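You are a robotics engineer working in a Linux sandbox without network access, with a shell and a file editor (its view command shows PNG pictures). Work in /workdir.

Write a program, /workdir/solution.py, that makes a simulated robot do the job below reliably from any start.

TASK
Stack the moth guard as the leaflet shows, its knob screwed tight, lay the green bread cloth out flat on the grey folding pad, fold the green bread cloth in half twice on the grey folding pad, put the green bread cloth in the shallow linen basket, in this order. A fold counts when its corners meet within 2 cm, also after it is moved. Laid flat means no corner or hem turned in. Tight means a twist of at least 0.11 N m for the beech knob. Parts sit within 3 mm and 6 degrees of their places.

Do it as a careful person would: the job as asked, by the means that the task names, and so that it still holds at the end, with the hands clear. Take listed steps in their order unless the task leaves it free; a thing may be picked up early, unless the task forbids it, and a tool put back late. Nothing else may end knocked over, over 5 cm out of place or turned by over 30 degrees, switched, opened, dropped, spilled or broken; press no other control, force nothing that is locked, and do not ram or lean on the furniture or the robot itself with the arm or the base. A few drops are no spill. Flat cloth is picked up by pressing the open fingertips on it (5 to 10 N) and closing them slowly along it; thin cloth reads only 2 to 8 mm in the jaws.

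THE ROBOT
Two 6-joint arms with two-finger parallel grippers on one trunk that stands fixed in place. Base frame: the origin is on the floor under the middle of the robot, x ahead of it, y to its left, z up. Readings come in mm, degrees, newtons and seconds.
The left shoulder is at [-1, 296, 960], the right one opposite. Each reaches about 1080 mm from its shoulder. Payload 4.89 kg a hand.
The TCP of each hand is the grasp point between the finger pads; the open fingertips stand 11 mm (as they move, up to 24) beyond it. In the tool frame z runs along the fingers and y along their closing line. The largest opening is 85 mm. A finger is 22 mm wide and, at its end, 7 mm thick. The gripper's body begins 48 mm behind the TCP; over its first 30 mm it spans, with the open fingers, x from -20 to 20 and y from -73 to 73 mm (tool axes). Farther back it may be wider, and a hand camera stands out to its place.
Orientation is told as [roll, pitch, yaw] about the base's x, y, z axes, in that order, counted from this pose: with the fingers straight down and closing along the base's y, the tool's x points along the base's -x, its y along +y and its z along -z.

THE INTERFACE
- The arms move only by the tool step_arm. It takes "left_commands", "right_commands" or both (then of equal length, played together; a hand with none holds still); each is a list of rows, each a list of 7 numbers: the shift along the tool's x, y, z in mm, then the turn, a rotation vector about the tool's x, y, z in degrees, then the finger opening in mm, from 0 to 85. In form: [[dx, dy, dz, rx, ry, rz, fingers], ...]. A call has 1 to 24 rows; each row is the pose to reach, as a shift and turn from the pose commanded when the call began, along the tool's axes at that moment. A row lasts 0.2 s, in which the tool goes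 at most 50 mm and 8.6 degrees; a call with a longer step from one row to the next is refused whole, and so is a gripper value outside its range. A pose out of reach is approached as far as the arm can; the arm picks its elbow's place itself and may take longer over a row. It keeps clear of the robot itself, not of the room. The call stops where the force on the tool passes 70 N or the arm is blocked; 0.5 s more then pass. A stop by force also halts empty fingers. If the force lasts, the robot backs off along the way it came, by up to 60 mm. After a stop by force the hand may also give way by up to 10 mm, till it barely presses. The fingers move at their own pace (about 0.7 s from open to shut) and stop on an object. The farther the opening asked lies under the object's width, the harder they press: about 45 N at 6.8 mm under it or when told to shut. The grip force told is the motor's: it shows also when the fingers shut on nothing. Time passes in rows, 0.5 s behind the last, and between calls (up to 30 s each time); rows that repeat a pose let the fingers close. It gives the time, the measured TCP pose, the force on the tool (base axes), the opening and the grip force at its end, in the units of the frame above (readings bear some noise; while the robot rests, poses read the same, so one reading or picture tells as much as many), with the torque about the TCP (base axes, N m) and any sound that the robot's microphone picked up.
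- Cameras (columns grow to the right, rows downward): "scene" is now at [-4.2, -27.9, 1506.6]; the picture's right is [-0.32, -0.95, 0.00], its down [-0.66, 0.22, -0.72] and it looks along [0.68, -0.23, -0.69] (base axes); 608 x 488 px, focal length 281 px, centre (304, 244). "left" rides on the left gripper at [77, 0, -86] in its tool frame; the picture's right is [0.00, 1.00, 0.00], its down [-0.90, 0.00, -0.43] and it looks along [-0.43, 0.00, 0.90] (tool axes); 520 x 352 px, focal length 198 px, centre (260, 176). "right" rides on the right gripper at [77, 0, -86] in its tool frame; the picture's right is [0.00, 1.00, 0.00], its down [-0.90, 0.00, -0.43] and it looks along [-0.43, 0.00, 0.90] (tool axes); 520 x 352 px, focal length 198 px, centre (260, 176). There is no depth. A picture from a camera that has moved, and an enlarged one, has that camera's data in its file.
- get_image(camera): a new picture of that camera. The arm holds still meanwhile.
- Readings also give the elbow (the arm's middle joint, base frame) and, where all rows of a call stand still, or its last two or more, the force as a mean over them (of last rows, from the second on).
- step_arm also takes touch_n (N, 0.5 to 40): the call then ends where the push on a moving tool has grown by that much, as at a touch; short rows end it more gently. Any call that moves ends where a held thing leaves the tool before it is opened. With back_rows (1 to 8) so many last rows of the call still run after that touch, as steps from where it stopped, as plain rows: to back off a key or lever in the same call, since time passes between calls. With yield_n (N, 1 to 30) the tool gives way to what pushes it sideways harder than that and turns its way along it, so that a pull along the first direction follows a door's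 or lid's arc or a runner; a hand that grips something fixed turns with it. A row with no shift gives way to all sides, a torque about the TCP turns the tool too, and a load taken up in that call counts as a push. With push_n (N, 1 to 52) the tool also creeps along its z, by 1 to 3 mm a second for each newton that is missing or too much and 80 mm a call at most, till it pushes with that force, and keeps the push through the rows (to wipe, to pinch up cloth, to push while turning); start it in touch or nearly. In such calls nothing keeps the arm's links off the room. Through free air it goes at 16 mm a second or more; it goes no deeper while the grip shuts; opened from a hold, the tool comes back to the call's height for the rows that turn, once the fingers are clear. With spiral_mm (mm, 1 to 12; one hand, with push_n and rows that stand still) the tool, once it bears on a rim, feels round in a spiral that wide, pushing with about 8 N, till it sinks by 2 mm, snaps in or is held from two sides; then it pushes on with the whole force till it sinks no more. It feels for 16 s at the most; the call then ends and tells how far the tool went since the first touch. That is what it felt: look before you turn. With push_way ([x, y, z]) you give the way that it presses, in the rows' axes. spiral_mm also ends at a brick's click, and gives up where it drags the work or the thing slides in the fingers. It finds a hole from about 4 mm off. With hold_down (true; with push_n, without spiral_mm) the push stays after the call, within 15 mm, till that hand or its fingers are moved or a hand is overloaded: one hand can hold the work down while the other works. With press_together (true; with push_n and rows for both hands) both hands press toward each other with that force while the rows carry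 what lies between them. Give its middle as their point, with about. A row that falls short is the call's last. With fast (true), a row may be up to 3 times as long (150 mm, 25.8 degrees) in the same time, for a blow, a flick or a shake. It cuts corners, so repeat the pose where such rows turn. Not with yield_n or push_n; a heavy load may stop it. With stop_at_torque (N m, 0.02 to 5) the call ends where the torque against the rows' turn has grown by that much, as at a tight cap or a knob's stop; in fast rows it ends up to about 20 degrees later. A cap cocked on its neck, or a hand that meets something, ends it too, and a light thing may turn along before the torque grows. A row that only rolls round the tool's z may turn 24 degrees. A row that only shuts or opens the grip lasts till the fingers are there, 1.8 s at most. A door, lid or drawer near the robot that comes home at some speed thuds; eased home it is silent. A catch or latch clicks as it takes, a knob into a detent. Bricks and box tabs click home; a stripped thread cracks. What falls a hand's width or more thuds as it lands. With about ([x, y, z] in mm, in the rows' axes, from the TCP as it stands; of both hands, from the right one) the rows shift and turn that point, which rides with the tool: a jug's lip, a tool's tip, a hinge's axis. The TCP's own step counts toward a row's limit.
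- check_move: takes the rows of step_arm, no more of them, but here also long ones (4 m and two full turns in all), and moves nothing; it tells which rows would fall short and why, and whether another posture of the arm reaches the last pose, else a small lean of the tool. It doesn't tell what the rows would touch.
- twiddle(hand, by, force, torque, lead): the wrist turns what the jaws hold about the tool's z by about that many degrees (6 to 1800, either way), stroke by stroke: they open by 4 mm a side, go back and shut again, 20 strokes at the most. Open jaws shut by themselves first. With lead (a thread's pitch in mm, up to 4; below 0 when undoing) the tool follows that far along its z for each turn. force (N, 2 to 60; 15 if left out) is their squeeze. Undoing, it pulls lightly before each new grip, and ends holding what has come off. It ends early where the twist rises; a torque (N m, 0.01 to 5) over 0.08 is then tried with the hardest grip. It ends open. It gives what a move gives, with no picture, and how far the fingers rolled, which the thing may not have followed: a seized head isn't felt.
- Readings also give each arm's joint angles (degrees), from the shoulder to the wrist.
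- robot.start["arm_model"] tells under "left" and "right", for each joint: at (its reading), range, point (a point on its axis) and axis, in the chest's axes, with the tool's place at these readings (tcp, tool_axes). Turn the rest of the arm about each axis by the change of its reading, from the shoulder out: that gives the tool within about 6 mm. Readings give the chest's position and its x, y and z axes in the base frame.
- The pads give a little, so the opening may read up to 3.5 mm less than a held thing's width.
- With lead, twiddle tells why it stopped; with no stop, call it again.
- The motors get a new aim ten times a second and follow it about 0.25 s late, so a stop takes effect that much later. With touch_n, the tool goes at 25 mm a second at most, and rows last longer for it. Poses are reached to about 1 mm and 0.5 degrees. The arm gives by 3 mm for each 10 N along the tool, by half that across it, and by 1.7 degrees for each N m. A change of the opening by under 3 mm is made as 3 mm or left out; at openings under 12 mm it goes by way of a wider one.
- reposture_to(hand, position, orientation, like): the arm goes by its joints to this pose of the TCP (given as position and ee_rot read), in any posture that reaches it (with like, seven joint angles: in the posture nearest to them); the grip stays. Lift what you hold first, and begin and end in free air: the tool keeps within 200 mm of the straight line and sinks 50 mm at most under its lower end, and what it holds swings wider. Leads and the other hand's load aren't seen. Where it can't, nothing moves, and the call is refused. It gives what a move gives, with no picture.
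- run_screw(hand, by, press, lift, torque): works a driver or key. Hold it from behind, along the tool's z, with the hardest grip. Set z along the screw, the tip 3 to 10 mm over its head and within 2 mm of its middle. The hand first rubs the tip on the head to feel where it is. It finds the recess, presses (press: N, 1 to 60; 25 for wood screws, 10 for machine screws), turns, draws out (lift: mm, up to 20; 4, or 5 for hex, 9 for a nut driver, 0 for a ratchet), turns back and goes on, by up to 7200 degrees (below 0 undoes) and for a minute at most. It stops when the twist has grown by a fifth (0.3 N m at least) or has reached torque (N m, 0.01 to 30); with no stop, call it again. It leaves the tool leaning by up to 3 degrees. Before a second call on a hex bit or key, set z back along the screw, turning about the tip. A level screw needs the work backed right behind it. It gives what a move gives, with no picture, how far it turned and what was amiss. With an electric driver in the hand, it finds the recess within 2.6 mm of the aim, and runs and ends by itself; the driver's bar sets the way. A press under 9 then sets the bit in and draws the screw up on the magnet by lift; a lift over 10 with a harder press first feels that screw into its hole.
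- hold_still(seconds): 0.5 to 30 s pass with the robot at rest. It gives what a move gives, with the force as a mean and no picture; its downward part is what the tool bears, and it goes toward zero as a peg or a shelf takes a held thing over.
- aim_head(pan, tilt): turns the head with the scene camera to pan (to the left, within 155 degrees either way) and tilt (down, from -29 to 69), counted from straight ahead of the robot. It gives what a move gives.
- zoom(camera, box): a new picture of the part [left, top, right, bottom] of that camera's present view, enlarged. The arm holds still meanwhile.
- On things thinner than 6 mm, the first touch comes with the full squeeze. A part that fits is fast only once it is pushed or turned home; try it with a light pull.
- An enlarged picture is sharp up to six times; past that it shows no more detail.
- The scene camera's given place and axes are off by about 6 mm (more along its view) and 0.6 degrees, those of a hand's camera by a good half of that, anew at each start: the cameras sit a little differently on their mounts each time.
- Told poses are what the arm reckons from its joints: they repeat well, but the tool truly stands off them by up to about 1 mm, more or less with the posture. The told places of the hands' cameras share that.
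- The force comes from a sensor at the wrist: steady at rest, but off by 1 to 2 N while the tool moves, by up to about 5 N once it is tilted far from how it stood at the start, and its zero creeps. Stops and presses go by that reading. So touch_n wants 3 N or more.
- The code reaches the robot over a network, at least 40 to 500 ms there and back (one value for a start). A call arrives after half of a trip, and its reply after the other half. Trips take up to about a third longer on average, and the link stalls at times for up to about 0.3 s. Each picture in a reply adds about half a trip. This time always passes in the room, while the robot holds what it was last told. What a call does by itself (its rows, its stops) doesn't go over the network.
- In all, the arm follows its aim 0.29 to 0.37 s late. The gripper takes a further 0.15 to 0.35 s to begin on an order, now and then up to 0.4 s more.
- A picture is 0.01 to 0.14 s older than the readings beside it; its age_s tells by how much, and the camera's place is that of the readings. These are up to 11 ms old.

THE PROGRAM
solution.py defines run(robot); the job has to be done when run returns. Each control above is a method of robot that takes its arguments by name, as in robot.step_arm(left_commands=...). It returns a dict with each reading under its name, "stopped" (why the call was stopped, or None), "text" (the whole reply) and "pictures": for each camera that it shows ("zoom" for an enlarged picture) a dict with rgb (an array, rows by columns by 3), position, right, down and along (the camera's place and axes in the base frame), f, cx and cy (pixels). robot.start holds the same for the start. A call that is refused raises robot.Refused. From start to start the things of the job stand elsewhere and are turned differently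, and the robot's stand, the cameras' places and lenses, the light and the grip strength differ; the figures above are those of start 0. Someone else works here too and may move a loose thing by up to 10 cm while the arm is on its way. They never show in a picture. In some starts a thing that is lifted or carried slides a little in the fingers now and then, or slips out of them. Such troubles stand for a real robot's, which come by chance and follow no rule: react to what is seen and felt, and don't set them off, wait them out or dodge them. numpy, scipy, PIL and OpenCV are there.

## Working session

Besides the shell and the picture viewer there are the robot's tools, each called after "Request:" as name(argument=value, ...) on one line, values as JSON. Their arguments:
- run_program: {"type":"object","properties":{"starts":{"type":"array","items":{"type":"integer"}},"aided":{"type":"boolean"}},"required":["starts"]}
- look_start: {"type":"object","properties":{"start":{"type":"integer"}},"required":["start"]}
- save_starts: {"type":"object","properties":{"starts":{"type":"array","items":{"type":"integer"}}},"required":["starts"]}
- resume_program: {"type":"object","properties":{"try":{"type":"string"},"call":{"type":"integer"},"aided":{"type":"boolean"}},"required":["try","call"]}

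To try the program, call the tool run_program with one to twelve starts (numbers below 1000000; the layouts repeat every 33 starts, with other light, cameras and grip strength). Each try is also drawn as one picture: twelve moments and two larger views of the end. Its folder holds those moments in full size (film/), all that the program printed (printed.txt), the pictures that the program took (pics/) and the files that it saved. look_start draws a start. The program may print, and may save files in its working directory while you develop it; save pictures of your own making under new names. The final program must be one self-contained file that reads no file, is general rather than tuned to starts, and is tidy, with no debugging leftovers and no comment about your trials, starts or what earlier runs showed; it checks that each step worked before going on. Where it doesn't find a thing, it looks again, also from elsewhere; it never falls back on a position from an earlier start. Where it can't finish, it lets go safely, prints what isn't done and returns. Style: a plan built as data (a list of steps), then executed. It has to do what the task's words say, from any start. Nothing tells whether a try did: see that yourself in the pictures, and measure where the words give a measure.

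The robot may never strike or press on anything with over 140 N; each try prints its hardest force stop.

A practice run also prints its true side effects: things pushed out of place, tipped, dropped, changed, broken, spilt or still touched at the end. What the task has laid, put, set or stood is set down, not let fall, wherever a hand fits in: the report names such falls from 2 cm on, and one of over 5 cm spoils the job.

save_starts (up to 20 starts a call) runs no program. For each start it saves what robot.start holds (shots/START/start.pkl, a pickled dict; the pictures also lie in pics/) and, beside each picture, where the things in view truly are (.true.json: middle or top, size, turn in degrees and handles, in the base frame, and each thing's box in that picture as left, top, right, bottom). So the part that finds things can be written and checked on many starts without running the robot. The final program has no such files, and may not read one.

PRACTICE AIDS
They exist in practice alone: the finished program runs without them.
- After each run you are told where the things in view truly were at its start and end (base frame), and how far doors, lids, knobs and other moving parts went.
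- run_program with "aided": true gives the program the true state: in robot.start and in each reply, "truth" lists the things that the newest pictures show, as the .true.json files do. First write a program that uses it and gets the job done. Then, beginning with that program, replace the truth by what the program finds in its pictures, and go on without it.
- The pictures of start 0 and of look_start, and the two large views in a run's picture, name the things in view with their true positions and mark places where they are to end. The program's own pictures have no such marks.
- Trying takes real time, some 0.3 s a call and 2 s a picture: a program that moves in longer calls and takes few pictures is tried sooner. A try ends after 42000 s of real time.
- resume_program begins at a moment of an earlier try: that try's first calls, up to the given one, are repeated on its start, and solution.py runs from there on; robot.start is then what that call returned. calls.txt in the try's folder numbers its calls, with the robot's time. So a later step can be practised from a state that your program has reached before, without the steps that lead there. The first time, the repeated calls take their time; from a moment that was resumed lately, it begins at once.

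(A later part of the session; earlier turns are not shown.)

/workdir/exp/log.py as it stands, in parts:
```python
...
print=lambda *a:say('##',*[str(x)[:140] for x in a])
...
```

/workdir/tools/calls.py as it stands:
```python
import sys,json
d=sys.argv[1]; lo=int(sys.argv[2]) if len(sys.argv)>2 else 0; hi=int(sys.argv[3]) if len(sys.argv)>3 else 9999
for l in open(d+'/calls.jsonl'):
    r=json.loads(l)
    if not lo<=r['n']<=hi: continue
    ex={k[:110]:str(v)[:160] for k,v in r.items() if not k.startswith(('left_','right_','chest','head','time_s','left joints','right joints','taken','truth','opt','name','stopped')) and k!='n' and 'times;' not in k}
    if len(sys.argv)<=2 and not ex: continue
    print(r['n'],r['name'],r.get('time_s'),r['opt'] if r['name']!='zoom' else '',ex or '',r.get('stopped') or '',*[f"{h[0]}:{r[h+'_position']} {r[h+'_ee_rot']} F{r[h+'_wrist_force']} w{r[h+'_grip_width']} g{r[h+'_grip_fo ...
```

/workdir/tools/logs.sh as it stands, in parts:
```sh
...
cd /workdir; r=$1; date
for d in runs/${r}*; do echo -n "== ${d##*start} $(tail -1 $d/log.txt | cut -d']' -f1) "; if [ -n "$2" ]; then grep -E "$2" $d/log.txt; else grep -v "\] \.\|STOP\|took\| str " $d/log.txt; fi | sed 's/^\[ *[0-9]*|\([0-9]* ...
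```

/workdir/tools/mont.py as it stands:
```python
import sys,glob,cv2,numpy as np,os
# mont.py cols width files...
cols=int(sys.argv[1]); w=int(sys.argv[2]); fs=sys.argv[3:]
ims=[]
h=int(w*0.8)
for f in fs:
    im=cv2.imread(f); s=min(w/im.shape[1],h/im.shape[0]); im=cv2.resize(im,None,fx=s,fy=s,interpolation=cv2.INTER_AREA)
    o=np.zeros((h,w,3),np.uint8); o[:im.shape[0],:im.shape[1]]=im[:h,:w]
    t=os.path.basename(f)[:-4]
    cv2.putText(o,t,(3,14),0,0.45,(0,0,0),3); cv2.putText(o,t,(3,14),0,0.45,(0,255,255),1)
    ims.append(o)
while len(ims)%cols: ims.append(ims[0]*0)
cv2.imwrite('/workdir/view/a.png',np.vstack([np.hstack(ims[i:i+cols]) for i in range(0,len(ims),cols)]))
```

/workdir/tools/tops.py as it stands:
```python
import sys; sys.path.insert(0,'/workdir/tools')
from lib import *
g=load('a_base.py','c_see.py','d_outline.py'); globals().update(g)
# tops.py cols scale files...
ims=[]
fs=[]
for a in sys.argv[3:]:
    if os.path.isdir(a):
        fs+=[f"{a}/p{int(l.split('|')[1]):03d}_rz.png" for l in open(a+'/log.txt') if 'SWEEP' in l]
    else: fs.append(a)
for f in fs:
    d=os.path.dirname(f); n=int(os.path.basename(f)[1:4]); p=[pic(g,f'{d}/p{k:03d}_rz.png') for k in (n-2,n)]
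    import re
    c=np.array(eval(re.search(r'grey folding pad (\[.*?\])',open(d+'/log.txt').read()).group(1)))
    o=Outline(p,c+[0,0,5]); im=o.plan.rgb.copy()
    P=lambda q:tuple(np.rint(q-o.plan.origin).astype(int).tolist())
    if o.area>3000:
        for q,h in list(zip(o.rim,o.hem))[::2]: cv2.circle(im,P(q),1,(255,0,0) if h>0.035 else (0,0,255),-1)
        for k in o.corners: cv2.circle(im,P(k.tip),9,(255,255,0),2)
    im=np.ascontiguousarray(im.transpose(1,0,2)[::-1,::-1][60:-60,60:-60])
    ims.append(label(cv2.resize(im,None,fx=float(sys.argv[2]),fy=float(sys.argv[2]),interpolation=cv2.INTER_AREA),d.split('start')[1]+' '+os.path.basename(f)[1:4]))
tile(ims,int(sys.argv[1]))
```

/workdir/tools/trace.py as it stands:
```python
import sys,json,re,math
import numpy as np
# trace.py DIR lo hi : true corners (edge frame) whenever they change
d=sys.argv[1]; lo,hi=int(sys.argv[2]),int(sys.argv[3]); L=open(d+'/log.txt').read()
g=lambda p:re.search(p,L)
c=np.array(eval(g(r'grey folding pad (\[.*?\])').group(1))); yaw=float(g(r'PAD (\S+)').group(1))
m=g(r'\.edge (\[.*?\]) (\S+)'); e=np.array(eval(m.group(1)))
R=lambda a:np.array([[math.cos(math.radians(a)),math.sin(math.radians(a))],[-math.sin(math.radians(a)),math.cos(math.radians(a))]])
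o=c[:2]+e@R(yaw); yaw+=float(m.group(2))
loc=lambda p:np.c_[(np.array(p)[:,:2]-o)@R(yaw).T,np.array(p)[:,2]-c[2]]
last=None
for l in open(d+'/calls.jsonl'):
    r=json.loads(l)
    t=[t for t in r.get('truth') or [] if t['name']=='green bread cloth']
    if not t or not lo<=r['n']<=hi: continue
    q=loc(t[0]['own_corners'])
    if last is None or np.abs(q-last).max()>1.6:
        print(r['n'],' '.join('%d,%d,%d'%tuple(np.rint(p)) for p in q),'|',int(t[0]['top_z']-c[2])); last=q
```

```bash
cd /workdir && for s in 420:187:202 421:240:254 425:201:222 427:218:238; do IFS=: read a b c <<< $s; echo == $a;  python3 tools/trace.py runs/033_start$a $b $c; done; python3 tools/mont.py 4 400 runs/033_start420/p19[3-7]_sz.png runs/033_start421/p2{46,47,48,49,50}_sz.png runs/033_start425/p21[4-8]_sz.png runs/033_start427/p23[2-6]_sz.png 2>&1 | tail -1; ls runs/033_start420/p19* runs/033_start421/p2[45]* runs/033_start425/p21* runs/033_start427/p23* | grep png
```

```text
== 420
187 250,119,6 247,122,6 235,117,1 238,112,3 | 20
191 155,90,6 152,94,6 140,91,1 142,85,3 | 12
195 145,91,5 137,94,7 134,91,1 135,85,3 | 31
196 112,76,108 119,72,114 90,77,113 89,70,112 | 296
197 114,73,109 115,76,115 88,78,113 84,71,113 | 296
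198 248,-318,154 253,-316,160 222,-310,159 219,-318,157 | 342
199 241,-316,153 244,-314,159 219,-311,158 215,-318,157 | 342
200 292,-290,120 295,-289,126 274,-289,126 269,-296,125 | 309
201 298,-293,172 301,-290,179 281,-293,176 277,-300,176 | 361
202 183,75,342 184,75,347 162,78,346 157,72,343 | 526
== 421
240 255,-60,1 257,-66,12 250,-68,13 241,-63,3 | 20
244 154,-85,1 157,-92,12 149,-93,13 141,-88,3 | 20
248 148,-84,1 149,-89,11 144,-92,12 135,-87,3 | 31
249 60,-53,98 82,-69,99 74,-70,101 69,-61,109 | 287
251 164,-487,151 191,-503,153 183,-503,154 176,-494,164 | 339
252 162,-485,151 188,-501,153 180,-502,154 173,-493,164 | 339
253 265,-468,98 283,-487,101 275,-485,102 272,-475,110 | 288
254 281,-474,166 295,-493,172 286,-490,172 283,-479,179 | 357
== 425
201 41,-18,2 34,-25,1 32,-28,3 52,-30,1 | 24
204 42,21,2 32,22,1 28,21,3 40,6,1 | 25
212 -13,1,2 -23,1,1 -28,1,3 -15,-15,0 | 24
216 -15,1,14 -24,1,22 -26,1,26 -16,-15,14 | 26
217 89,3,338 88,2,350 90,1,353 89,-13,339 | 353
219 199,-358,392 198,-359,404 200,-359,407 198,-374,392 | 407
221 214,-369,380 213,-370,392 214,-370,395 211,-385,380 | 395
222 214,-369,342 213,-369,354 215,-369,357 213,-384,343 | 357
== 427
218 251,-59,0 255,-67,6 246,-71,1 243,-60,2 | 23
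221 239,111,0 247,114,5 251,106,2 241,103,2 | 23
230 143,91,0 150,94,6 154,85,2 144,82,2 | 23
234 143,91,0 143,92,6 150,85,3 144,82,2 | 29
235 52,79,108 96,85,114 73,76,106 67,73,105 | 295
236 47,76,108 89,85,113 67,75,106 64,71,105 | 295
237 215,-254,150 254,-246,154 235,-255,148 232,-259,147 | 336
238 221,-264,167 257,-252,173 240,-265,166 236,-269,164 | 358
AttributeError: 'NoneType' object has no attribute 'shape'
runs/033_start420/p190_r.png
runs/033_start420/p193_sz.png
runs/033_start420/p197_sz.png
runs/033_start420/p199_r.png
runs/033_start421/p240_rz.png
runs/033_start421/p243_r.png
runs/033_start421/p246_sz.png
runs/033_start421/p250_sz.png
runs/033_start421/p252_r.png
runs/033_start425/p214_sz.png
runs/033_start425/p218_sz.png
runs/033_start427/p232_sz.png
runs/033_start427/p236_sz.png
```

```bash
cd /workdir && python3 tools/mont.py 4 400 runs/033_start420/p193_sz.png runs/033_start421/p246_sz.png runs/033_start425/p214_sz.png runs/033_start427/p232_sz.png runs/033_start420/p197_sz.png  runs/033_start421/p250_sz.png runs/033_start425/p218_sz.png runs/033_start427/p236_sz.png
```

```text
(no output)
```

View /workdir/view/a.png

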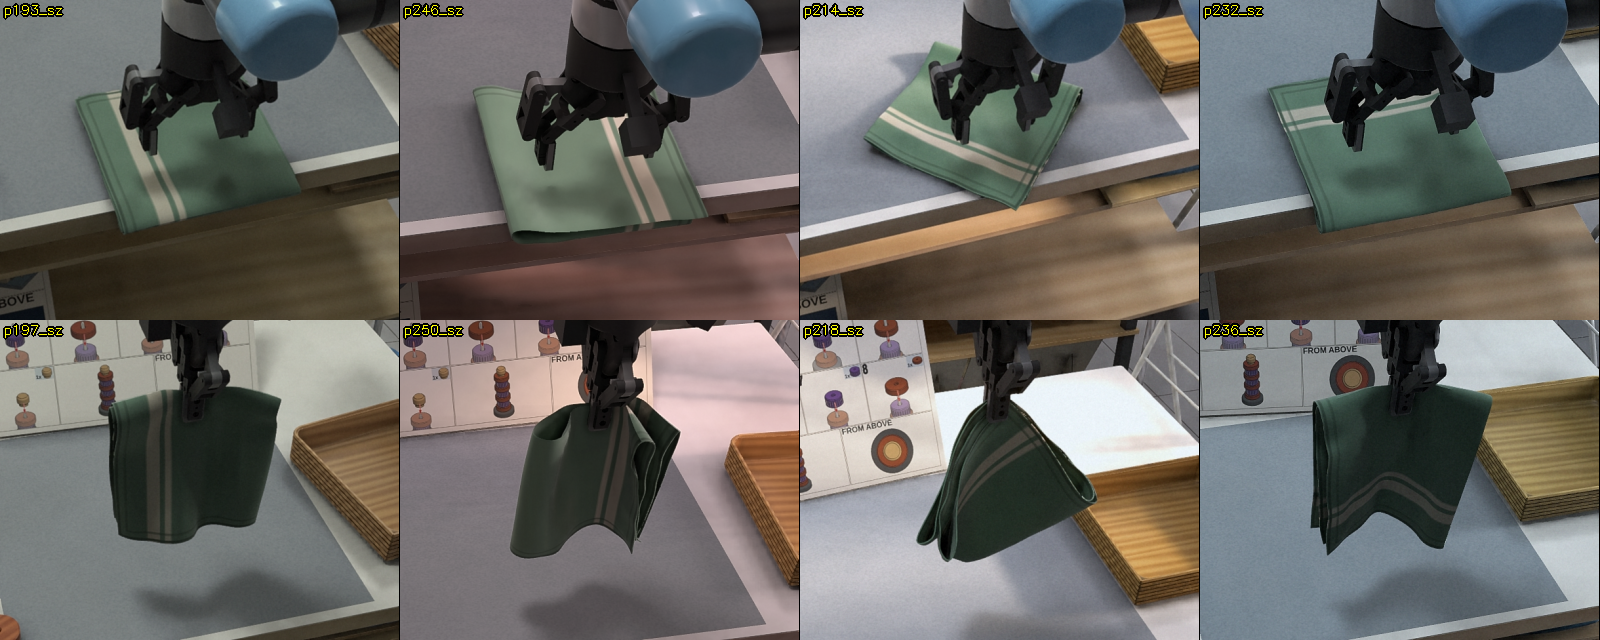

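```bash
cd /workdir && for a in 420 421 424 425 427; do echo == $a; grep -E "FOLD|true|corner|clamp|IRON" runs/033_start$a/log.txt | sed 's/^\[ *[0-9]*|\([0-9]*\)|[0-9]*s\]/\1/' | awk '/FOLD 4/{c++} {print} c>=1&&/true/{exit}' | tail -15 | cut -c1-110; done
```

```text
== 420
135 FOLD 2 est 5 [366,181,367,183] sk5 bl3 rg3
135    true [5,5] [[54,175],[50,173],[43,-192],[45,-188]]
139 FOLD 2 est 4 [366,181,367,183] sk5 bl4 rg3
139    true [5,5] [[54,175],[50,173],[43,-192],[45,-188]]
147 FOLD 2 est 5 [181,365,180,364] sk5 bl5 rg4
147    true [3,5] [[14,-34],[17,-38],[378,-62],[376,-60]]
150 .corner 1 [1,10] []
150 .corner -1 [-3,-4] [[1,6],[4,1]]
155 .clamp [2.1,2.8]
161 .corner 1 [11,-15] []
162 .corner -1 [11,-1] [[4,-1],[2,4]]
164 .corner 1 [-0,-7] []
165 .corner -1 [0,7] [[4,-1],[2,4]]
172 FOLD 4 est 14 [186,186,186,184] sk3 bl4 rg5
172    true 17 [[-8,-0],[-5,-4],[8,-1],[6,5]]
== 421
177    true [7,9] [[42,-202],[43,163],[51,167],[44,-197]]
189 IRON
193 FOLD 2 est 9 [369,181,368,184] sk6 bl5 rg4
193    true [7,9] [[42,-203],[43,163],[51,167],[44,-197]]
201 FOLD 2 est 8 [184,365,179,368] sk1 bl5 rg3
201    true [7,9] [[384,-56],[22,-44],[18,-36],[379,-54]]
204 .corner 1 [4,8] []
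204 .corner -1 [-1,-4] [[5,1],[1,9]]
209 .clamp [2,4.8]
215 .corner 1 [11,-17] []
216 .corner -1 [13,-5] [[6,0],[2,13]]
218 .corner 1 [-0,-7] []
219 .corner -1 [-2,6] [[5,-1],[2,14]]
226 FOLD 4 est 16 [186,185,189,186] sk3 bl3 rg3
226    true 20 [[5,-4],[-3,-7],[-4,2],[2,9]]
== 424
336 FOLD 2 est 5 [365,181,367,181] sk3 bl4 rg3
336    true [5,8] [[39,177],[31,176],[20,-187],[24,-185]]
340 FOLD 2 est 5 [365,181,367,181] sk3 bl3 rg3
340    true [5,8] [[39,177],[31,176],[20,-187],[24,-185]]
348 FOLD 2 est 6 [183,361,178,364] sk0 bl4 rg3
348    true [5,8] [[13,-30],[15,-38],[375,-59],[373,-55]]
351 .corner 1 [4,9] []
351 .corner -1 [-1,-1] [[1,7],[3,0]]
356 .clamp [2,3.2]
362 .corner 1 [8,-26] []
363 .corner -1 [12,-16] [[7,1],[1,13]]
365 .corner 1 [1,-6] []
366 .corner -1 [-1,3] [[7,2],[-0,14]]
373 FOLD 4 est 21 [191,184,186,186] sk1 bl8 rg5
373    true 21 [[-4,-4],[-4,-9],[9,-0],[-1,12]]
== 425
146    true [3,6] [[31,-214],[35,147],[29,149],[28,-214]]
158 IRON
162 FOLD 2 est 9 [367,181,371,180] sk2 bl4 rg4
162    true [3,6] [[31,-214],[35,147],[29,149],[28,-214]]
170 FOLD 2 est 4 [180,362,181,365] sk6 bl4 rg3
170    true [2,6] [[379,-54],[21,-43],[20,-49],[379,-56]]
173 .corner 1 [0,1] []
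173 .corner -1 [0,-4] [[3,8],[2,3]]
178 .clamp [2.4,4]
184 .corner 1 [6,-12] []
185 .corner -1 [2,-7] [[2,9],[12,-2]]
187 .corner 1 [1,-1] []
188 .corner -1 [0,2] [[2,9],[12,-3]]
195 FOLD 4 est 15 [184,187,185,186] sk2 bl5 rg4
195    true 20 [[1,7],[-6,0],[-8,-3],[12,-5]]
== 427
145    true [10,14] [[29,-185],[42,179],[55,183],[37,-182]]
157 IRON
161 FOLD 2 est 5 [366,181,366,182] sk2 bl4 rg5
161    true [10,14] [[29,-185],[42,179],[55,183],[37,-182]]
169 FOLD 2 est 5 [182,363,181,367] sk5 bl4 rg4
169    true [9,14] [[380,-56],[20,-51],[15,-39],[377,-49]]
172 .corner 1 [2,13] []
172 .corner -1 [-2,-7] [[6,4],[1,16]]
177 .clamp [2.9,2.9]
183 .corner 1 [6,-19] []
184 .corner -1 [9,1] [[1,0],[-1,9]]
186 .corner 1 [-1,-11] []
187 .corner -1 [0,10] [[0,-1],[-2,9]]
194 FOLD 4 est 13 [185,187,185,184] sk0 bl4 rg5
194    true 14 [[6,-3],[-4,-6],[-6,3],[4,6]]
```

```bash
cd /workdir && for s in 420:147:172 421:201:226 424:348:373 425:170:195 427:169:194; do IFS=: read a b c <<< $s; echo == $a;  python3 tools/trace.py runs/033_start$a $b $c; done; python3 tools/tops.py 5 0.55 runs/033_start420/p172_rz.png runs/033_start421/p226_rz.png runs/033_start424/p373_rz.png runs/033_start425/p195_rz.png runs/033_start427/p194_rz.png
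```

```text
== 420
147 14,-34,2 17,-38,3 378,-62,3 376,-60,1 | 12
151 -17,-20,-6 -15,-24,-1 343,-35,3 341,-34,1 | 10
152 -18,-18,-6 -17,-23,-1 343,-35,3 341,-33,1 | 10
155 -20,-16,22 -19,-20,22 338,-32,3 335,-30,1 | 22
156 -9,-15,62 -7,-20,62 338,-32,3 336,-30,1 | 64
157 -7,-19,64 -7,-23,64 338,-32,3 336,-30,1 | 65
158 -58,-18,277 -56,-21,277 -33,-27,-77 -33,-24,-77 | 277
159 206,-18,219 206,-21,219 53,-28,1 50,-23,2 | 219
160 88,-18,88 90,-22,88 53,-28,1 51,-23,2 | 88
163 60,-26,74 62,-29,74 53,-28,1 51,-23,2 | 74
166 46,-27,28 48,-30,28 53,-27,1 51,-21,2 | 28
167 37,-27,5 40,-30,6 53,-27,1 51,-21,3 | 19
== 421
201 384,-56,5 22,-44,1 18,-36,1 379,-54,1 | 13
205 346,-34,6 -13,-25,-1 -17,-17,-3 343,-32,1 | 13
206 346,-34,6 -14,-24,-1 -17,-17,-6 343,-32,1 | 13
209 339,-34,6 -20,-18,16 -18,1,14 337,-32,1 | 17
210 339,-35,6 -6,-18,62 -5,1,60 337,-33,1 | 63
211 339,-35,6 -7,-21,63 -5,-4,61 337,-33,1 | 63
212 -30,-24,-74 -54,-19,277 -52,-2,275 -44,-17,-75 | 277
213 56,-31,1 209,-21,218 211,-5,216 53,-17,7 | 218
214 56,-30,1 89,-21,87 91,-4,85 53,-17,7 | 86
217 54,-31,1 63,-31,72 66,-15,70 51,-17,7 | 72
220 54,-29,1 48,-31,27 50,-15,25 50,-15,7 | 28
221 53,-29,1 44,-32,14 43,-23,14 49,-16,3 | 18
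== 424
348 13,-30,1 15,-38,2 375,-59,4 373,-55,2 | 17
352 -17,-18,-5 -15,-26,-2 342,-34,6 341,-31,4 | 17
353 -18,-17,-7 -17,-24,-4 342,-34,5 341,-31,4 | 17
356 -19,-15,17 -19,-22,19 339,-33,5 338,-31,4 | 19
357 -6,-15,62 -6,-22,63 338,-33,5 338,-31,4 | 63
358 -5,-18,61 -6,-24,62 338,-33,5 338,-31,4 | 63
359 -55,-16,274 -56,-23,275 -36,-31,-75 -31,-24,-78 | 275
360 208,-19,217 208,-25,218 59,-40,6 53,-28,1 | 218
361 91,-18,86 91,-25,88 59,-40,6 53,-28,1 | 88
364 65,-38,72 65,-44,73 58,-41,5 51,-29,1 | 73
367 50,-40,27 51,-47,28 55,-40,1 47,-27,1 | 28
368 44,-44,1 44,-49,3 56,-41,1 47,-28,2 | 21
== 425
170 379,-54,1 21,-43,1 20,-49,1 379,-56,2 | 9
174 342,-31,1 -14,-12,-6 -15,-18,-6 341,-33,2 | 8
175 341,-31,1 -15,-12,-9 -16,-17,-9 341,-33,2 | 8
178 338,-30,1 -18,-9,17 -21,-14,22 337,-32,2 | 25
179 338,-30,1 -5,-10,61 -8,-15,65 336,-33,2 | 65
180 338,-30,1 -5,-13,61 -8,-18,65 336,-33,2 | 65
181 -35,-15,-85 -55,-13,272 -59,-17,277 -20,-25,-75 | 277
182 43,-19,2 207,-12,216 205,-16,220 54,-30,1 | 220
183 43,-19,2 92,-12,85 89,-17,89 54,-30,1 | 89
186 43,-19,2 56,-21,71 52,-26,75 54,-30,1 | 75
189 41,-18,2 42,-21,26 38,-25,30 51,-30,1 | 30
190 41,-18,2 34,-25,1 32,-28,3 52,-30,1 | 24
== 427
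169 380,-56,5 20,-51,4 15,-39,0 377,-49,0 | 17
173 341,-34,5 -17,-24,4 -17,-12,-12 340,-26,0 | 17
174 341,-34,5 -18,-24,-3 -17,-11,-14 340,-26,0 | 17
177 336,-31,5 -20,-20,22 -21,-6,22 335,-26,0 | 22
178 335,-31,5 -9,-19,62 -10,-6,62 335,-26,0 | 67
179 335,-31,5 -8,-23,64 -9,-10,64 335,-26,0 | 67
180 -23,-27,-76 -58,-22,278 -59,-9,278 -50,-17,-76 | 278
181 47,-29,0 205,-23,220 204,-10,221 46,-21,5 | 221
182 48,-28,0 86,-23,88 86,-10,89 45,-20,5 | 89
185 47,-29,0 60,-31,74 59,-18,74 45,-20,5 | 75
188 49,-28,0 47,-32,29 46,-19,29 46,-20,5 | 29
189 48,-30,0 38,-33,6 36,-25,1 46,-22,2 | 24
```

View /workdir/view/a.png

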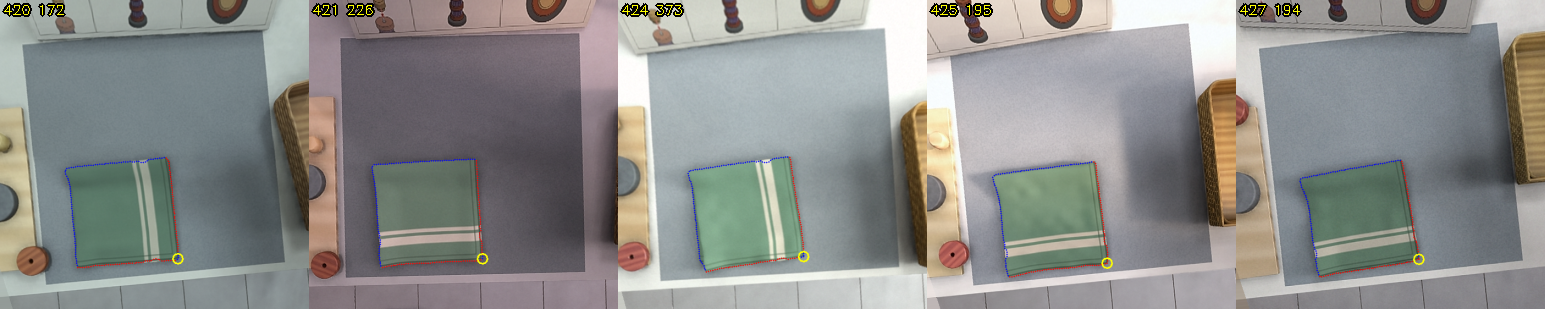

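```bash
cd /workdir
for a in 421 423 424 426 428 430 431; do echo -n "== $a "; grep -v "\] \.\|STOP\|FOLD\|true\|SHORT" runs/033_start$a/log.txt | sed 's/^\[ *[0-9]*|\([0-9]*\)|[0-9]*s\]/\1/; s/Could not [^:]*://; s/the //g; s/  */ /g' | cut -c1-30 | awk '{k=$0; sub(/^[0-9]+/,"",k); if(k!=p)print; p=k}' | head -42| paste -sd'|'; done
```

```text
== 421 37 open 0.30|49 took 246 l1/29 r3/122|60 took 407 l1/31 r3/27|71 took 423 l1/28 r3/26|73 str 512 l1/28 r3/26|85 str 271 l1/27 r0/45|86 cover 0.6|113 open 0.87 [5,2,4,0] [306,3|123 str 327 l1/13 r0/29|124 cover 1.0|143 FLAT 1.00 [4,1,4,1] z 3|189 IRON|232 CARRY B|253 ## a hand did not reach it|264 ## corners of cloth do not|274 open 0.19|274 ## cloth does not lie flat|279 open 0.19|297 took 116 l1/9 r3/88|314 took 283 l1/9 r0/94|331 took 305 l2/15 r0/56|348 took 270 l2/16 r0/93|365 took 330 l2/23 r0/67|376 took 383 l2/22 r0/27|387 took 415 l2/22 r0/27|389 str 508 l2/24 r0/27|390 TIME
== 423 37 open 0.23|49 took 209 l0/49 r2/143|66 took 382 l0/47 r2/25|83 took 331 l0/75 r2/26|94 took 374 l0/74 r2/45|105 took 393 l0/27 r2/45|107 str 512 l0/27 r2/46|119 str 287 l0/27 r3/24|120 cover 1.0|139 open 0.98 [5,3,2,2] [355,3|149 str 329 l0/10 r3/25|150 cover 1.0|152 ## stopped in row 5 (right|160 open 0.15|178 took 184 l2/25 r0/44|189 took 411 l2/21 r0/21|200 took 411 l2/33 r0/25|202 str 507 l2/32 r0/22|212 ## stopped in row 3 (right|218 open 0.31|230 took 243 l2/21 r1/190|241 took 400 l2/17 r0/21|252 took 372 l2/56 r0/22|254 str 469 l2/53 r0/20|264 ## stopped in row 3 (right|270 open 0.36|273 ## cloth has slipped from |279 open 0.36|285 TIME
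== 424 36 open 0.23|48 took 223 l2/39 r3/104|52 ## cloth has slipped from j|60 open 0.18|72 took 199 l2/9 r3/113|83 took 385 l2/8 r0/60|94 took 381 l2/26 r0/57|96 str 492 l2/25 r0/53|105 ## stopped in row 2 (right|111 open 0.39|129 took 274 l2/17 r1/56|140 took 409 l2/18 r0/27|151 took 411 l2/20 r0/28|153 str 512 l2/21 r0/28|165 str 330 l2/21 r1/78|166 cover 1.0|205 took 232 l1/18 r3/216|216 took 447 l1/21 r3/55|227 took 406 l1/23 r3/55|229 str 507 l1/21 r3/56|241 str 307 l1/20 r2/22|242 cover 1.0|261 open 0.87 [3,3,6,1] [318,3|271 str 316 l1/20 r2/31|272 cover 1.0|299 FLAT 0.98 [2,3,6,3] z 1|302 smooth|306 FLAT 0.98 [2,4,5,4] z 1|310 FLAT 0.98 [2,3,5,3] z 1|379 CARRY B|390 ## edge of cloth is not wh|397 CARRY B|400 TIME
== 426 37 open 0.32|49 took 243 l1/38 r3/165|60 took 409 l1/39 r3/17|71 took 425 l1/23 r3/14|73 str 516 l1/24 r3/15|94 ## a corner of cloth eludes|101 open 0.45|119 took 290 l1/39 r0/78|130 took 390 l1/39 r3/32|141 took 423 l1/22 r3/33|143 str 519 l1/21 r3/33|157 ## stopped in row 2 (right|163 open 0.47|181 took 299 l1/17 r0/67|192 took 433 l1/17 r3/16|203 took 457 l1/34 r3/17|205 str 519 l1/35 r3/18|219 ## stopped in row 2 (right|228 open 0.17|252 took 288 l3/29 r1/89|263 took 431 l3/28 r1/32|274 took 420 l3/33 r1/31|276 str 518 l3/31 r1/32|285 ## stopped in row 2 (right|291 open 0.46|294 TIME
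== 428 36 open 0.20|48 took 166 l1/25 r3/26|65 took 357 l1/25 r3/31|76 took 392 l1/48 r3/32|78 str 483 l1/44 r3/29|90 str 290 l1/48 r2/14|91 cover 0.1|102 took 395 l1/45 r3/31|113 took 418 l1/19 r3/29|115 str 497 l1/17 r3/29|127 str 293 l1/17 r0/15|128 cover 1.0|143 ## stopped in row 1 (right|156 open 0.86 [5,3,3,10] [292,|166 ## cloth has slipped from |174 open 0.15|199 took 360 l3/21 r1/100|210 took 412 l3/21 r1/37|221 took 422 l3/17 r1/39|223 str 514 l3/17 r1/39|235 str 326 l3/17 r2/70|236 cover 1.0|275 ## stopped in row 13 (righ|283 ## a hand did not reach it|293 open 0.17|311 took 182 l0/36 r3/80|311 TIME
== 430 38 open 0.26|62 took 276 l1/39 r3/145|73 took 389 l1/41 r3/36|84 took 424 l1/24 r3/34|86 str 510 l1/23 r3/37|98 str 319 l1/22 r0/14|99 cover 0.9|126 open 0.82 [4,2,2,2] [286,3|141 str 273 l1/20 r0/30|142 cover 1.0|169 open 0.83 [3,4,2,1] [282,3|179 str 260 l1/17 r0/20|180 cover 1.0|195 ## stopped in row 1 (right|208 open 0.82 [3,4,2,1] [282,3|218 str 260 l1/18 r0/20|219 cover 1.0|246 open 0.83 [3,4,3,1] [287,3|258 took 246 l1/26 r2/176|269 took 413 l1/28 r3/18|280 took 448 l1/30 r3/20|282 str 508 l1/30 r3/20|294 str 325 l1/31 r2/58|295 cover 1.0|314 FLAT 0.98 [1,3,0,2] z 4|318 FLAT 0.98 [1,3,0,3] z 4|369 TIME
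== 431 42 open 0.22|60 took 258 l0/21 r3/68|71 took 408 l0/20 r2/24|82 took 409 l0/28 r2/26|84 str 505 l0/28 r2/25|96 str 322 l0/25 r3/4|97 cover 1.0|116 FLAT 0.98 [6,4,2,2] z 14|119 smooth|123 FLAT 0.98 [6,5,3,1] z 14|127 FLAT 0.98 [6,4,2,2] z 14|154 ## corners of cloth do not|159 open 0.49|179 took 226 l1/32 r3/151|204 took 266 l1/31 r3/40|221 took 356 l1/30 r3/26|232 took 386 l1/30 r3/34|243 took 396 l1/28 r3/35|245 str 493 l1/27 r3/36|262 str 321 l1/28 r2/20|263 cover 0.9|290 open 0.83 [5,3,1,3] [305,3|301 str 288 l1/21 r2/18|301 TIME
```

```bash
cd /workdir && R=runs/033_start; python3 tools/tops.py 5 0.55 ${R}421/p113_rz.png ${R}423/p139_rz.png ${R}424/p261_rz.png ${R}428/p156_rz.png ${R}430/p126_rz.png ${R}430/p169_rz.png ${R}430/p208_rz.png ${R}430/p246_rz.png ${R}431/p290_rz.png ${R}431/p154_rz.png ${R}429/p364_rz.png ${R}429/p296_rz.png; for a in 421 424 430; do echo $a $(grep SWEEP ${R}$a/log.txt | cut -d'|' -f2); done
```

```text
421 37 79 93 105 113 131 143 147 173 177 193 201 226 232 240 264 269 274 279
424 36 60 102 111 159 173 185 193 235 249 261 279 291 299 306 310 336 340 348 373 379 387 397
430 38 92 106 118 126 149 161 169 187 200 208 226 238 246 288 302 314 318 344 348 356
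```

View /workdir/view/a.png

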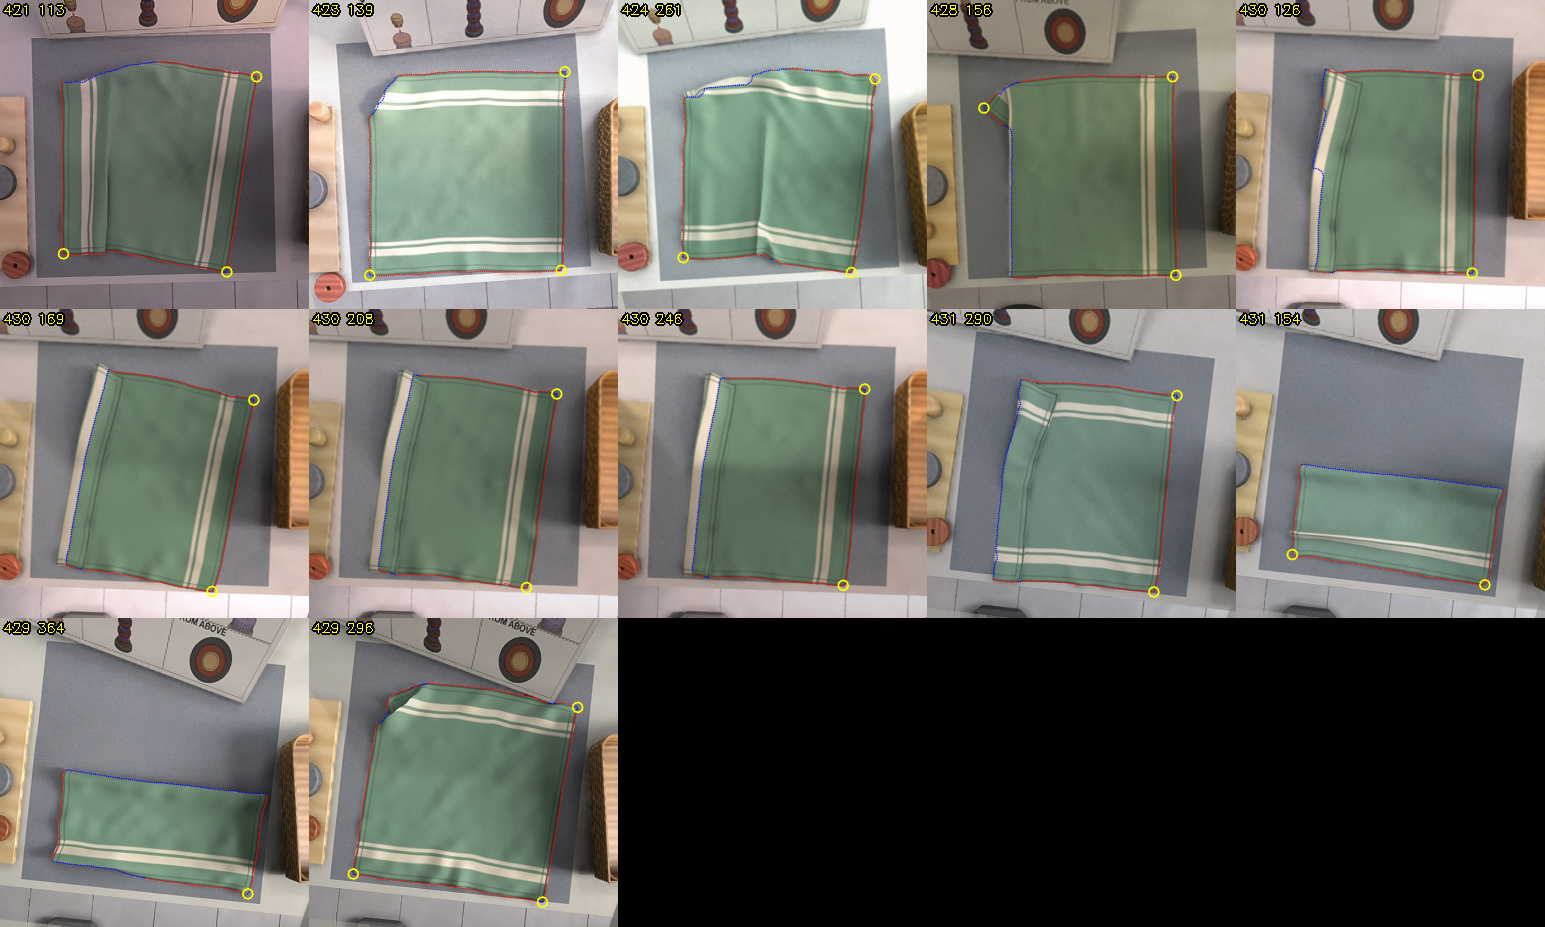

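```bash
cd /workdir && R=runs/033_start; for a in 420 422 423 425 427 428 429 431; do echo $a $(grep -E "SWEEP|cover" ${R}$a/log.txt | sed 's/^\[ *[0-9]*|\([0-9]*\)|[0-9]*s\] /\1/; s/SWEEP//; s/cover /c/' | head -22); done; python3 tools/tops.py 6 0.48 ${R}430/p106_rz.png ${R}431/p270_rz.png ${R}428/p135_rz.png ${R}421/p093_rz.png ${R}424/p249_rz.png ${R}423/p127_rz.png; cp view/a.png view/b.png; python3 tools/mont.py 6 269 ${R}430/p099_sz.png ${R}431/p263_sz.png ${R}428/p128_sz.png ${R}421/p086_sz.png ${R}424/p242_sz.png ${R}423/p120_sz.png; python3 -c "
import cv2,numpy as np
a=cv2.imread('view/a.png');b=cv2.imread('view/b.png');w=min(a.shape[1],b.shape[1]);cv2.imwrite('view/a.png',np.vstack([a[:,:w],b[:,:w]]))"
```

```text
420 37. 79. 86c1.0 93. 105. 109. 135. 139. 147. 172. 178. 187. 211. 216. 221. 226. 324.
422 39. 95. 102c0.9 109. 121. 125. 151. 155. 163. 186. 191. 196. 228. 232. 236.
423 37. 113. 120c1.0 127. 139. 150c1.0 160. 208. 218. 260. 270. 279.
425 37. 79. 86c1.0 93. 105. 112. 116. 142. 146. 162. 170. 195. 201. 209. 232. 237. 242. 247. 354. 361c1.0
427 37. 85. 92c0.6 99. 111. 115. 141. 145. 161. 169. 194. 200. 208. 218. 226. 248. 253. 258. 263. 339. 346c1.0 353.
428 36. 84. 91c0.1 121. 128c1.0 135. 148. 156. 174. 229. 236c1.0 243. 255. 263. 282. 293.
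429 41. 89. 96c0.5 103. 115. 122. 126. 153. 157. 173. 181. 204. 209. 214. 270. 277c1.0 284. 296. 307c1.0 314. 326. 333.
431 42. 90. 97c1.0 104. 116. 123. 127. 154. 159. 251. 263c0.9 270. 282. 290.
```

View /workdir/view/a.png

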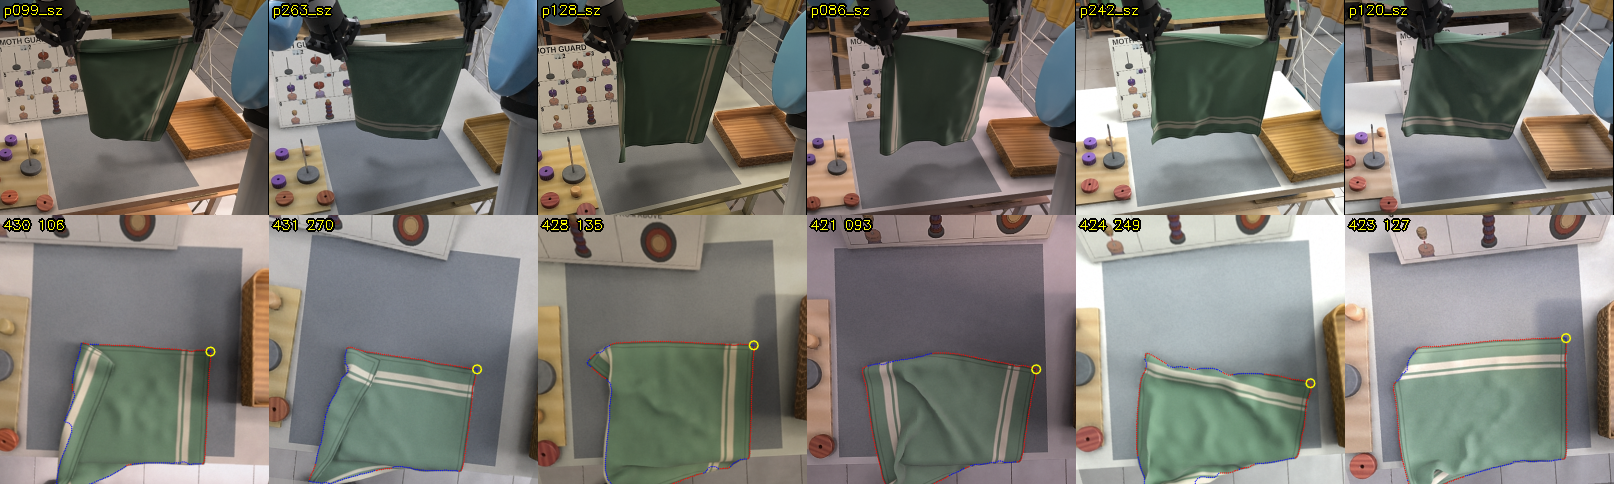

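```bash
cd /workdir && cat > tools/pinches.py <<'E'
import sys,json,glob
for d in sorted(glob.glob(f'runs/{sys.argv[1]}_*')):
    C=[json.loads(l) for l in open(d+'/calls.jsonl')]; out=[]
    for i,r in enumerate(C[:-3]):
        if r['opt'].get('push_n')==8:
            prev=[c for c in C[:i] if 'right_grip_width' in c][-1]
            h='right' if prev['right_grip_width']-r['right_grip_width']>10 else 'left'
            nx=[c for c in C[i+1:i+6] if 'right_grip_width' in c][:3]
            out.append(f"{r['n']}{h[0]}{prev[h+'_grip_width']:.0f}:"+'>'.join(f"{c[h+'_grip_width']:.1f}/{c[h+'_grip_force']:.0f}{'!' if c['stopped'] and 'left the' in c['stopped'] else ''}" for c in [r]+nx))
    print(d[-3:],' '.join(out))
E
python3 tools/pinches.py 033; grep -h STOP runs/033*/log.txt | sed 's/^[^]]*] //; s/row [0-9]*/row/' | cut -c1-140 | sort | uniq -c
```

```text
420 82r38:2.8/14>2.8/14>2.8/13>2.8/13
421 82r38:2.0/39>2.0/39>2.0/38>2.0/39 116l38:2.4/39>2.4/39>2.4/39>2.4/38 120r38:2.4/39>2.4/39>2.4/40>2.4/39
422 98r38:2.5/14>2.0/12>2.0/12>2.0/12
423 116r38:2.8/4>2.5/4>2.5/4>2.8/4 142l38:2.0/41>2.0/41>2.0/41>2.0/41 146r38:1.2/13>1.2/12>1.2/12>1.2/12 211r38:1.2/1>0.8/0!>56.0/0>84.8/0 263r38:0.8/3>0.0/0!>56.0/0>84.8/0
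424 105r38:0.0/31!>56.4/0>85.2/0>85.2/0 162r38:2.0/43>2.0/43>2.0/43>2.0/43 238r38:2.8/17>2.4/16>2.4/17>2.8/16 264l38:2.0/43>2.0/43>2.0/42>2.0/43 268r38:2.4/43>2.4/43>2.4/43>2.4/42
425 82r38:3.3/4>2.9/3>2.9/4>2.9/4 357r38:2.4/22>2.4/22>2.4/22>2.4/22
426 82r38:0.0/24>0.0/25>30.0/0>50.2/0 87r50:0.0/23>0.0/23>30.0/0>60.1/0 92r60:0.0/26>0.0/26>30.0/0>85.1/0 152r38:0.0/27>0.0/26>30.0/0>50.2/0 157r50:0.0/24!>56.1/0>85.1/0>85.1/0 214r38:0.0/26>0.0/26>30.0/0>50.2/0 219r50:0.0/23!>0.0/26>0.0/26>0.0/26 285r38:0.0/23!>56.1/0>85.1/0>85.1/0
427 88r38:2.5/39>2.5/39>2.5/39>2.5/39 342r37:2.5/18>2.5/18>2.5/18>2.5/18
428 87r38:2.4/23>2.4/23>2.4/23>2.4/23 124r38:2.7/8>2.7/8>2.7/8>2.7/7 159l38:6.9/15>6.9/14>6.9/14>6.9/15 163r38:2.4/4>2.1/3>2.1/3>0.9/0 232r38:2.4/23>2.4/23>2.4/22>2.4/23
429 92r38:3.5/4>2.0/31>2.0/31>2.0/30 273r38:2.0/31>2.0/30>2.0/32>2.0/31 299l37:2.3/30>2.3/30>2.3/31>2.3/31 303r37:2.3/31>2.0/31>2.0/31>2.0/31
430 95r38:2.5/29>2.5/29>2.5/28>2.5/29 129l38:4.4/29>4.4/29>4.4/29>4.4/29 133r38:0.0/1>0.0/0>30.0/0>50.0/0 138r50:2.9/5>2.9/5>2.9/4>2.9/5 172l38:4.8/29>4.8/30>4.8/29>4.8/29 176r38:2.9/5>2.9/5>2.9/5>2.9/4 211l38:4.4/29>4.4/28>4.4/29>4.4/29 215r38:2.5/29>2.5/29>2.5/29>2.5/29 291r38:8.0/27>2.9/13>2.5/11>2.5/12
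431 93r38:2.5/13>2.5/13>2.5/13>2.5/13 254r38:0.0/4>0.0/0>30.0/0>50.0/0 259r50:2.5/13>2.5/13>2.5/13>2.5/12 294l38:3.5/11>3.5/10>3.5/10>3.5/10 298r38:2.8/5>2.8/5>2.8/4>2.5/4
      2 STOP step_arm stopped in row (left hand): the arm was blocked (arm near the other arm); the commanded pose is now the measured one
      1 STOP step_arm stopped in row (left hand): the arm was blocked (hand on the other arm); the commanded pose is now the measured one
      1 STOP step_arm stopped in row (left hand): the arm was blocked; the commanded pose is now the measured one
     10 STOP step_arm stopped in row (right hand): the held thing left the tool; the commanded pose is now the measured one
```

```bash
cd /workdir && R=runs/033_start; echo $(grep SWEEP ${R}426/log.txt | cut -d'|' -f2); python3 tools/tops.py 5 0.55 ${R}426/p079_rz.png ${R}426/p149_rz.png ${R}426/p211_rz.png ${R}426/p282_rz.png ${R}424/p102_rz.png ${R}423/p208_rz.png ${R}423/p260_rz.png ${R}431/p251_rz.png ${R}424/p173_rz.png ${R}428/p243_rz.png; grep -E "offset|\.edge|PAD|pad" ${R}426/log.txt | head -4;  python3 tools/calls.py ${R}426 80 83 r | cut -c1-260; python3 tools/trace.py ${R}426 76 93
```

```text
37 79 101 149 163 211 228 282 291
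[  51|22|39s] .offset [2.8,1.5,-0.5] [2.4,1.3,0.3]
[  51|22|39s] .grey folding pad [850.1,-298.3,743]
[  51|22|39s] .PAD 7.00
[  80|33|70s] .edge [-231.7,0.3] -0.53 219.00 [48,48]
80 step_arm 189.1 {}   r:[703.4,-461.8,789.0] [0.2,0.0,100.7] F[-0.4,0.2,0.7] w38.0 g0.0
81 step_arm 191.5 {'touch_n': 4}  stopped in row 8 (right hand): the force on the tool changed by as much as was asked; the commanded pose now lies on the row's line, as far along as the tool got r:[702.8,-461.6,765.9] [0.1,0.0,100.7] F[-0.7,0.0,1.8] w38.0 g0.
82 step_arm 193.5 {'push_n': 8, 'push_way': [2.168404344971009e-19, -0.0017453283658983088, 0.9999984769132877]}   r:[702.8,-461.3,766.9] [0.1,-0.1,100.7] F[-3.0,2.6,9.4] w0.0 g24.3
83 step_arm 195.1 {}   r:[703.0,-462.4,775.0] [0.1,0.0,100.7] F[-0.8,-0.1,-0.3] w0.0 g24.9
76 63,-84,19 44,225,22 66,-106,1 337,-130,1 | 53
92 46,-81,22 44,225,23 50,-103,1 318,-139,1 | 54
93 43,-81,20 44,225,23 48,-102,1 318,-139,1 | 54
```

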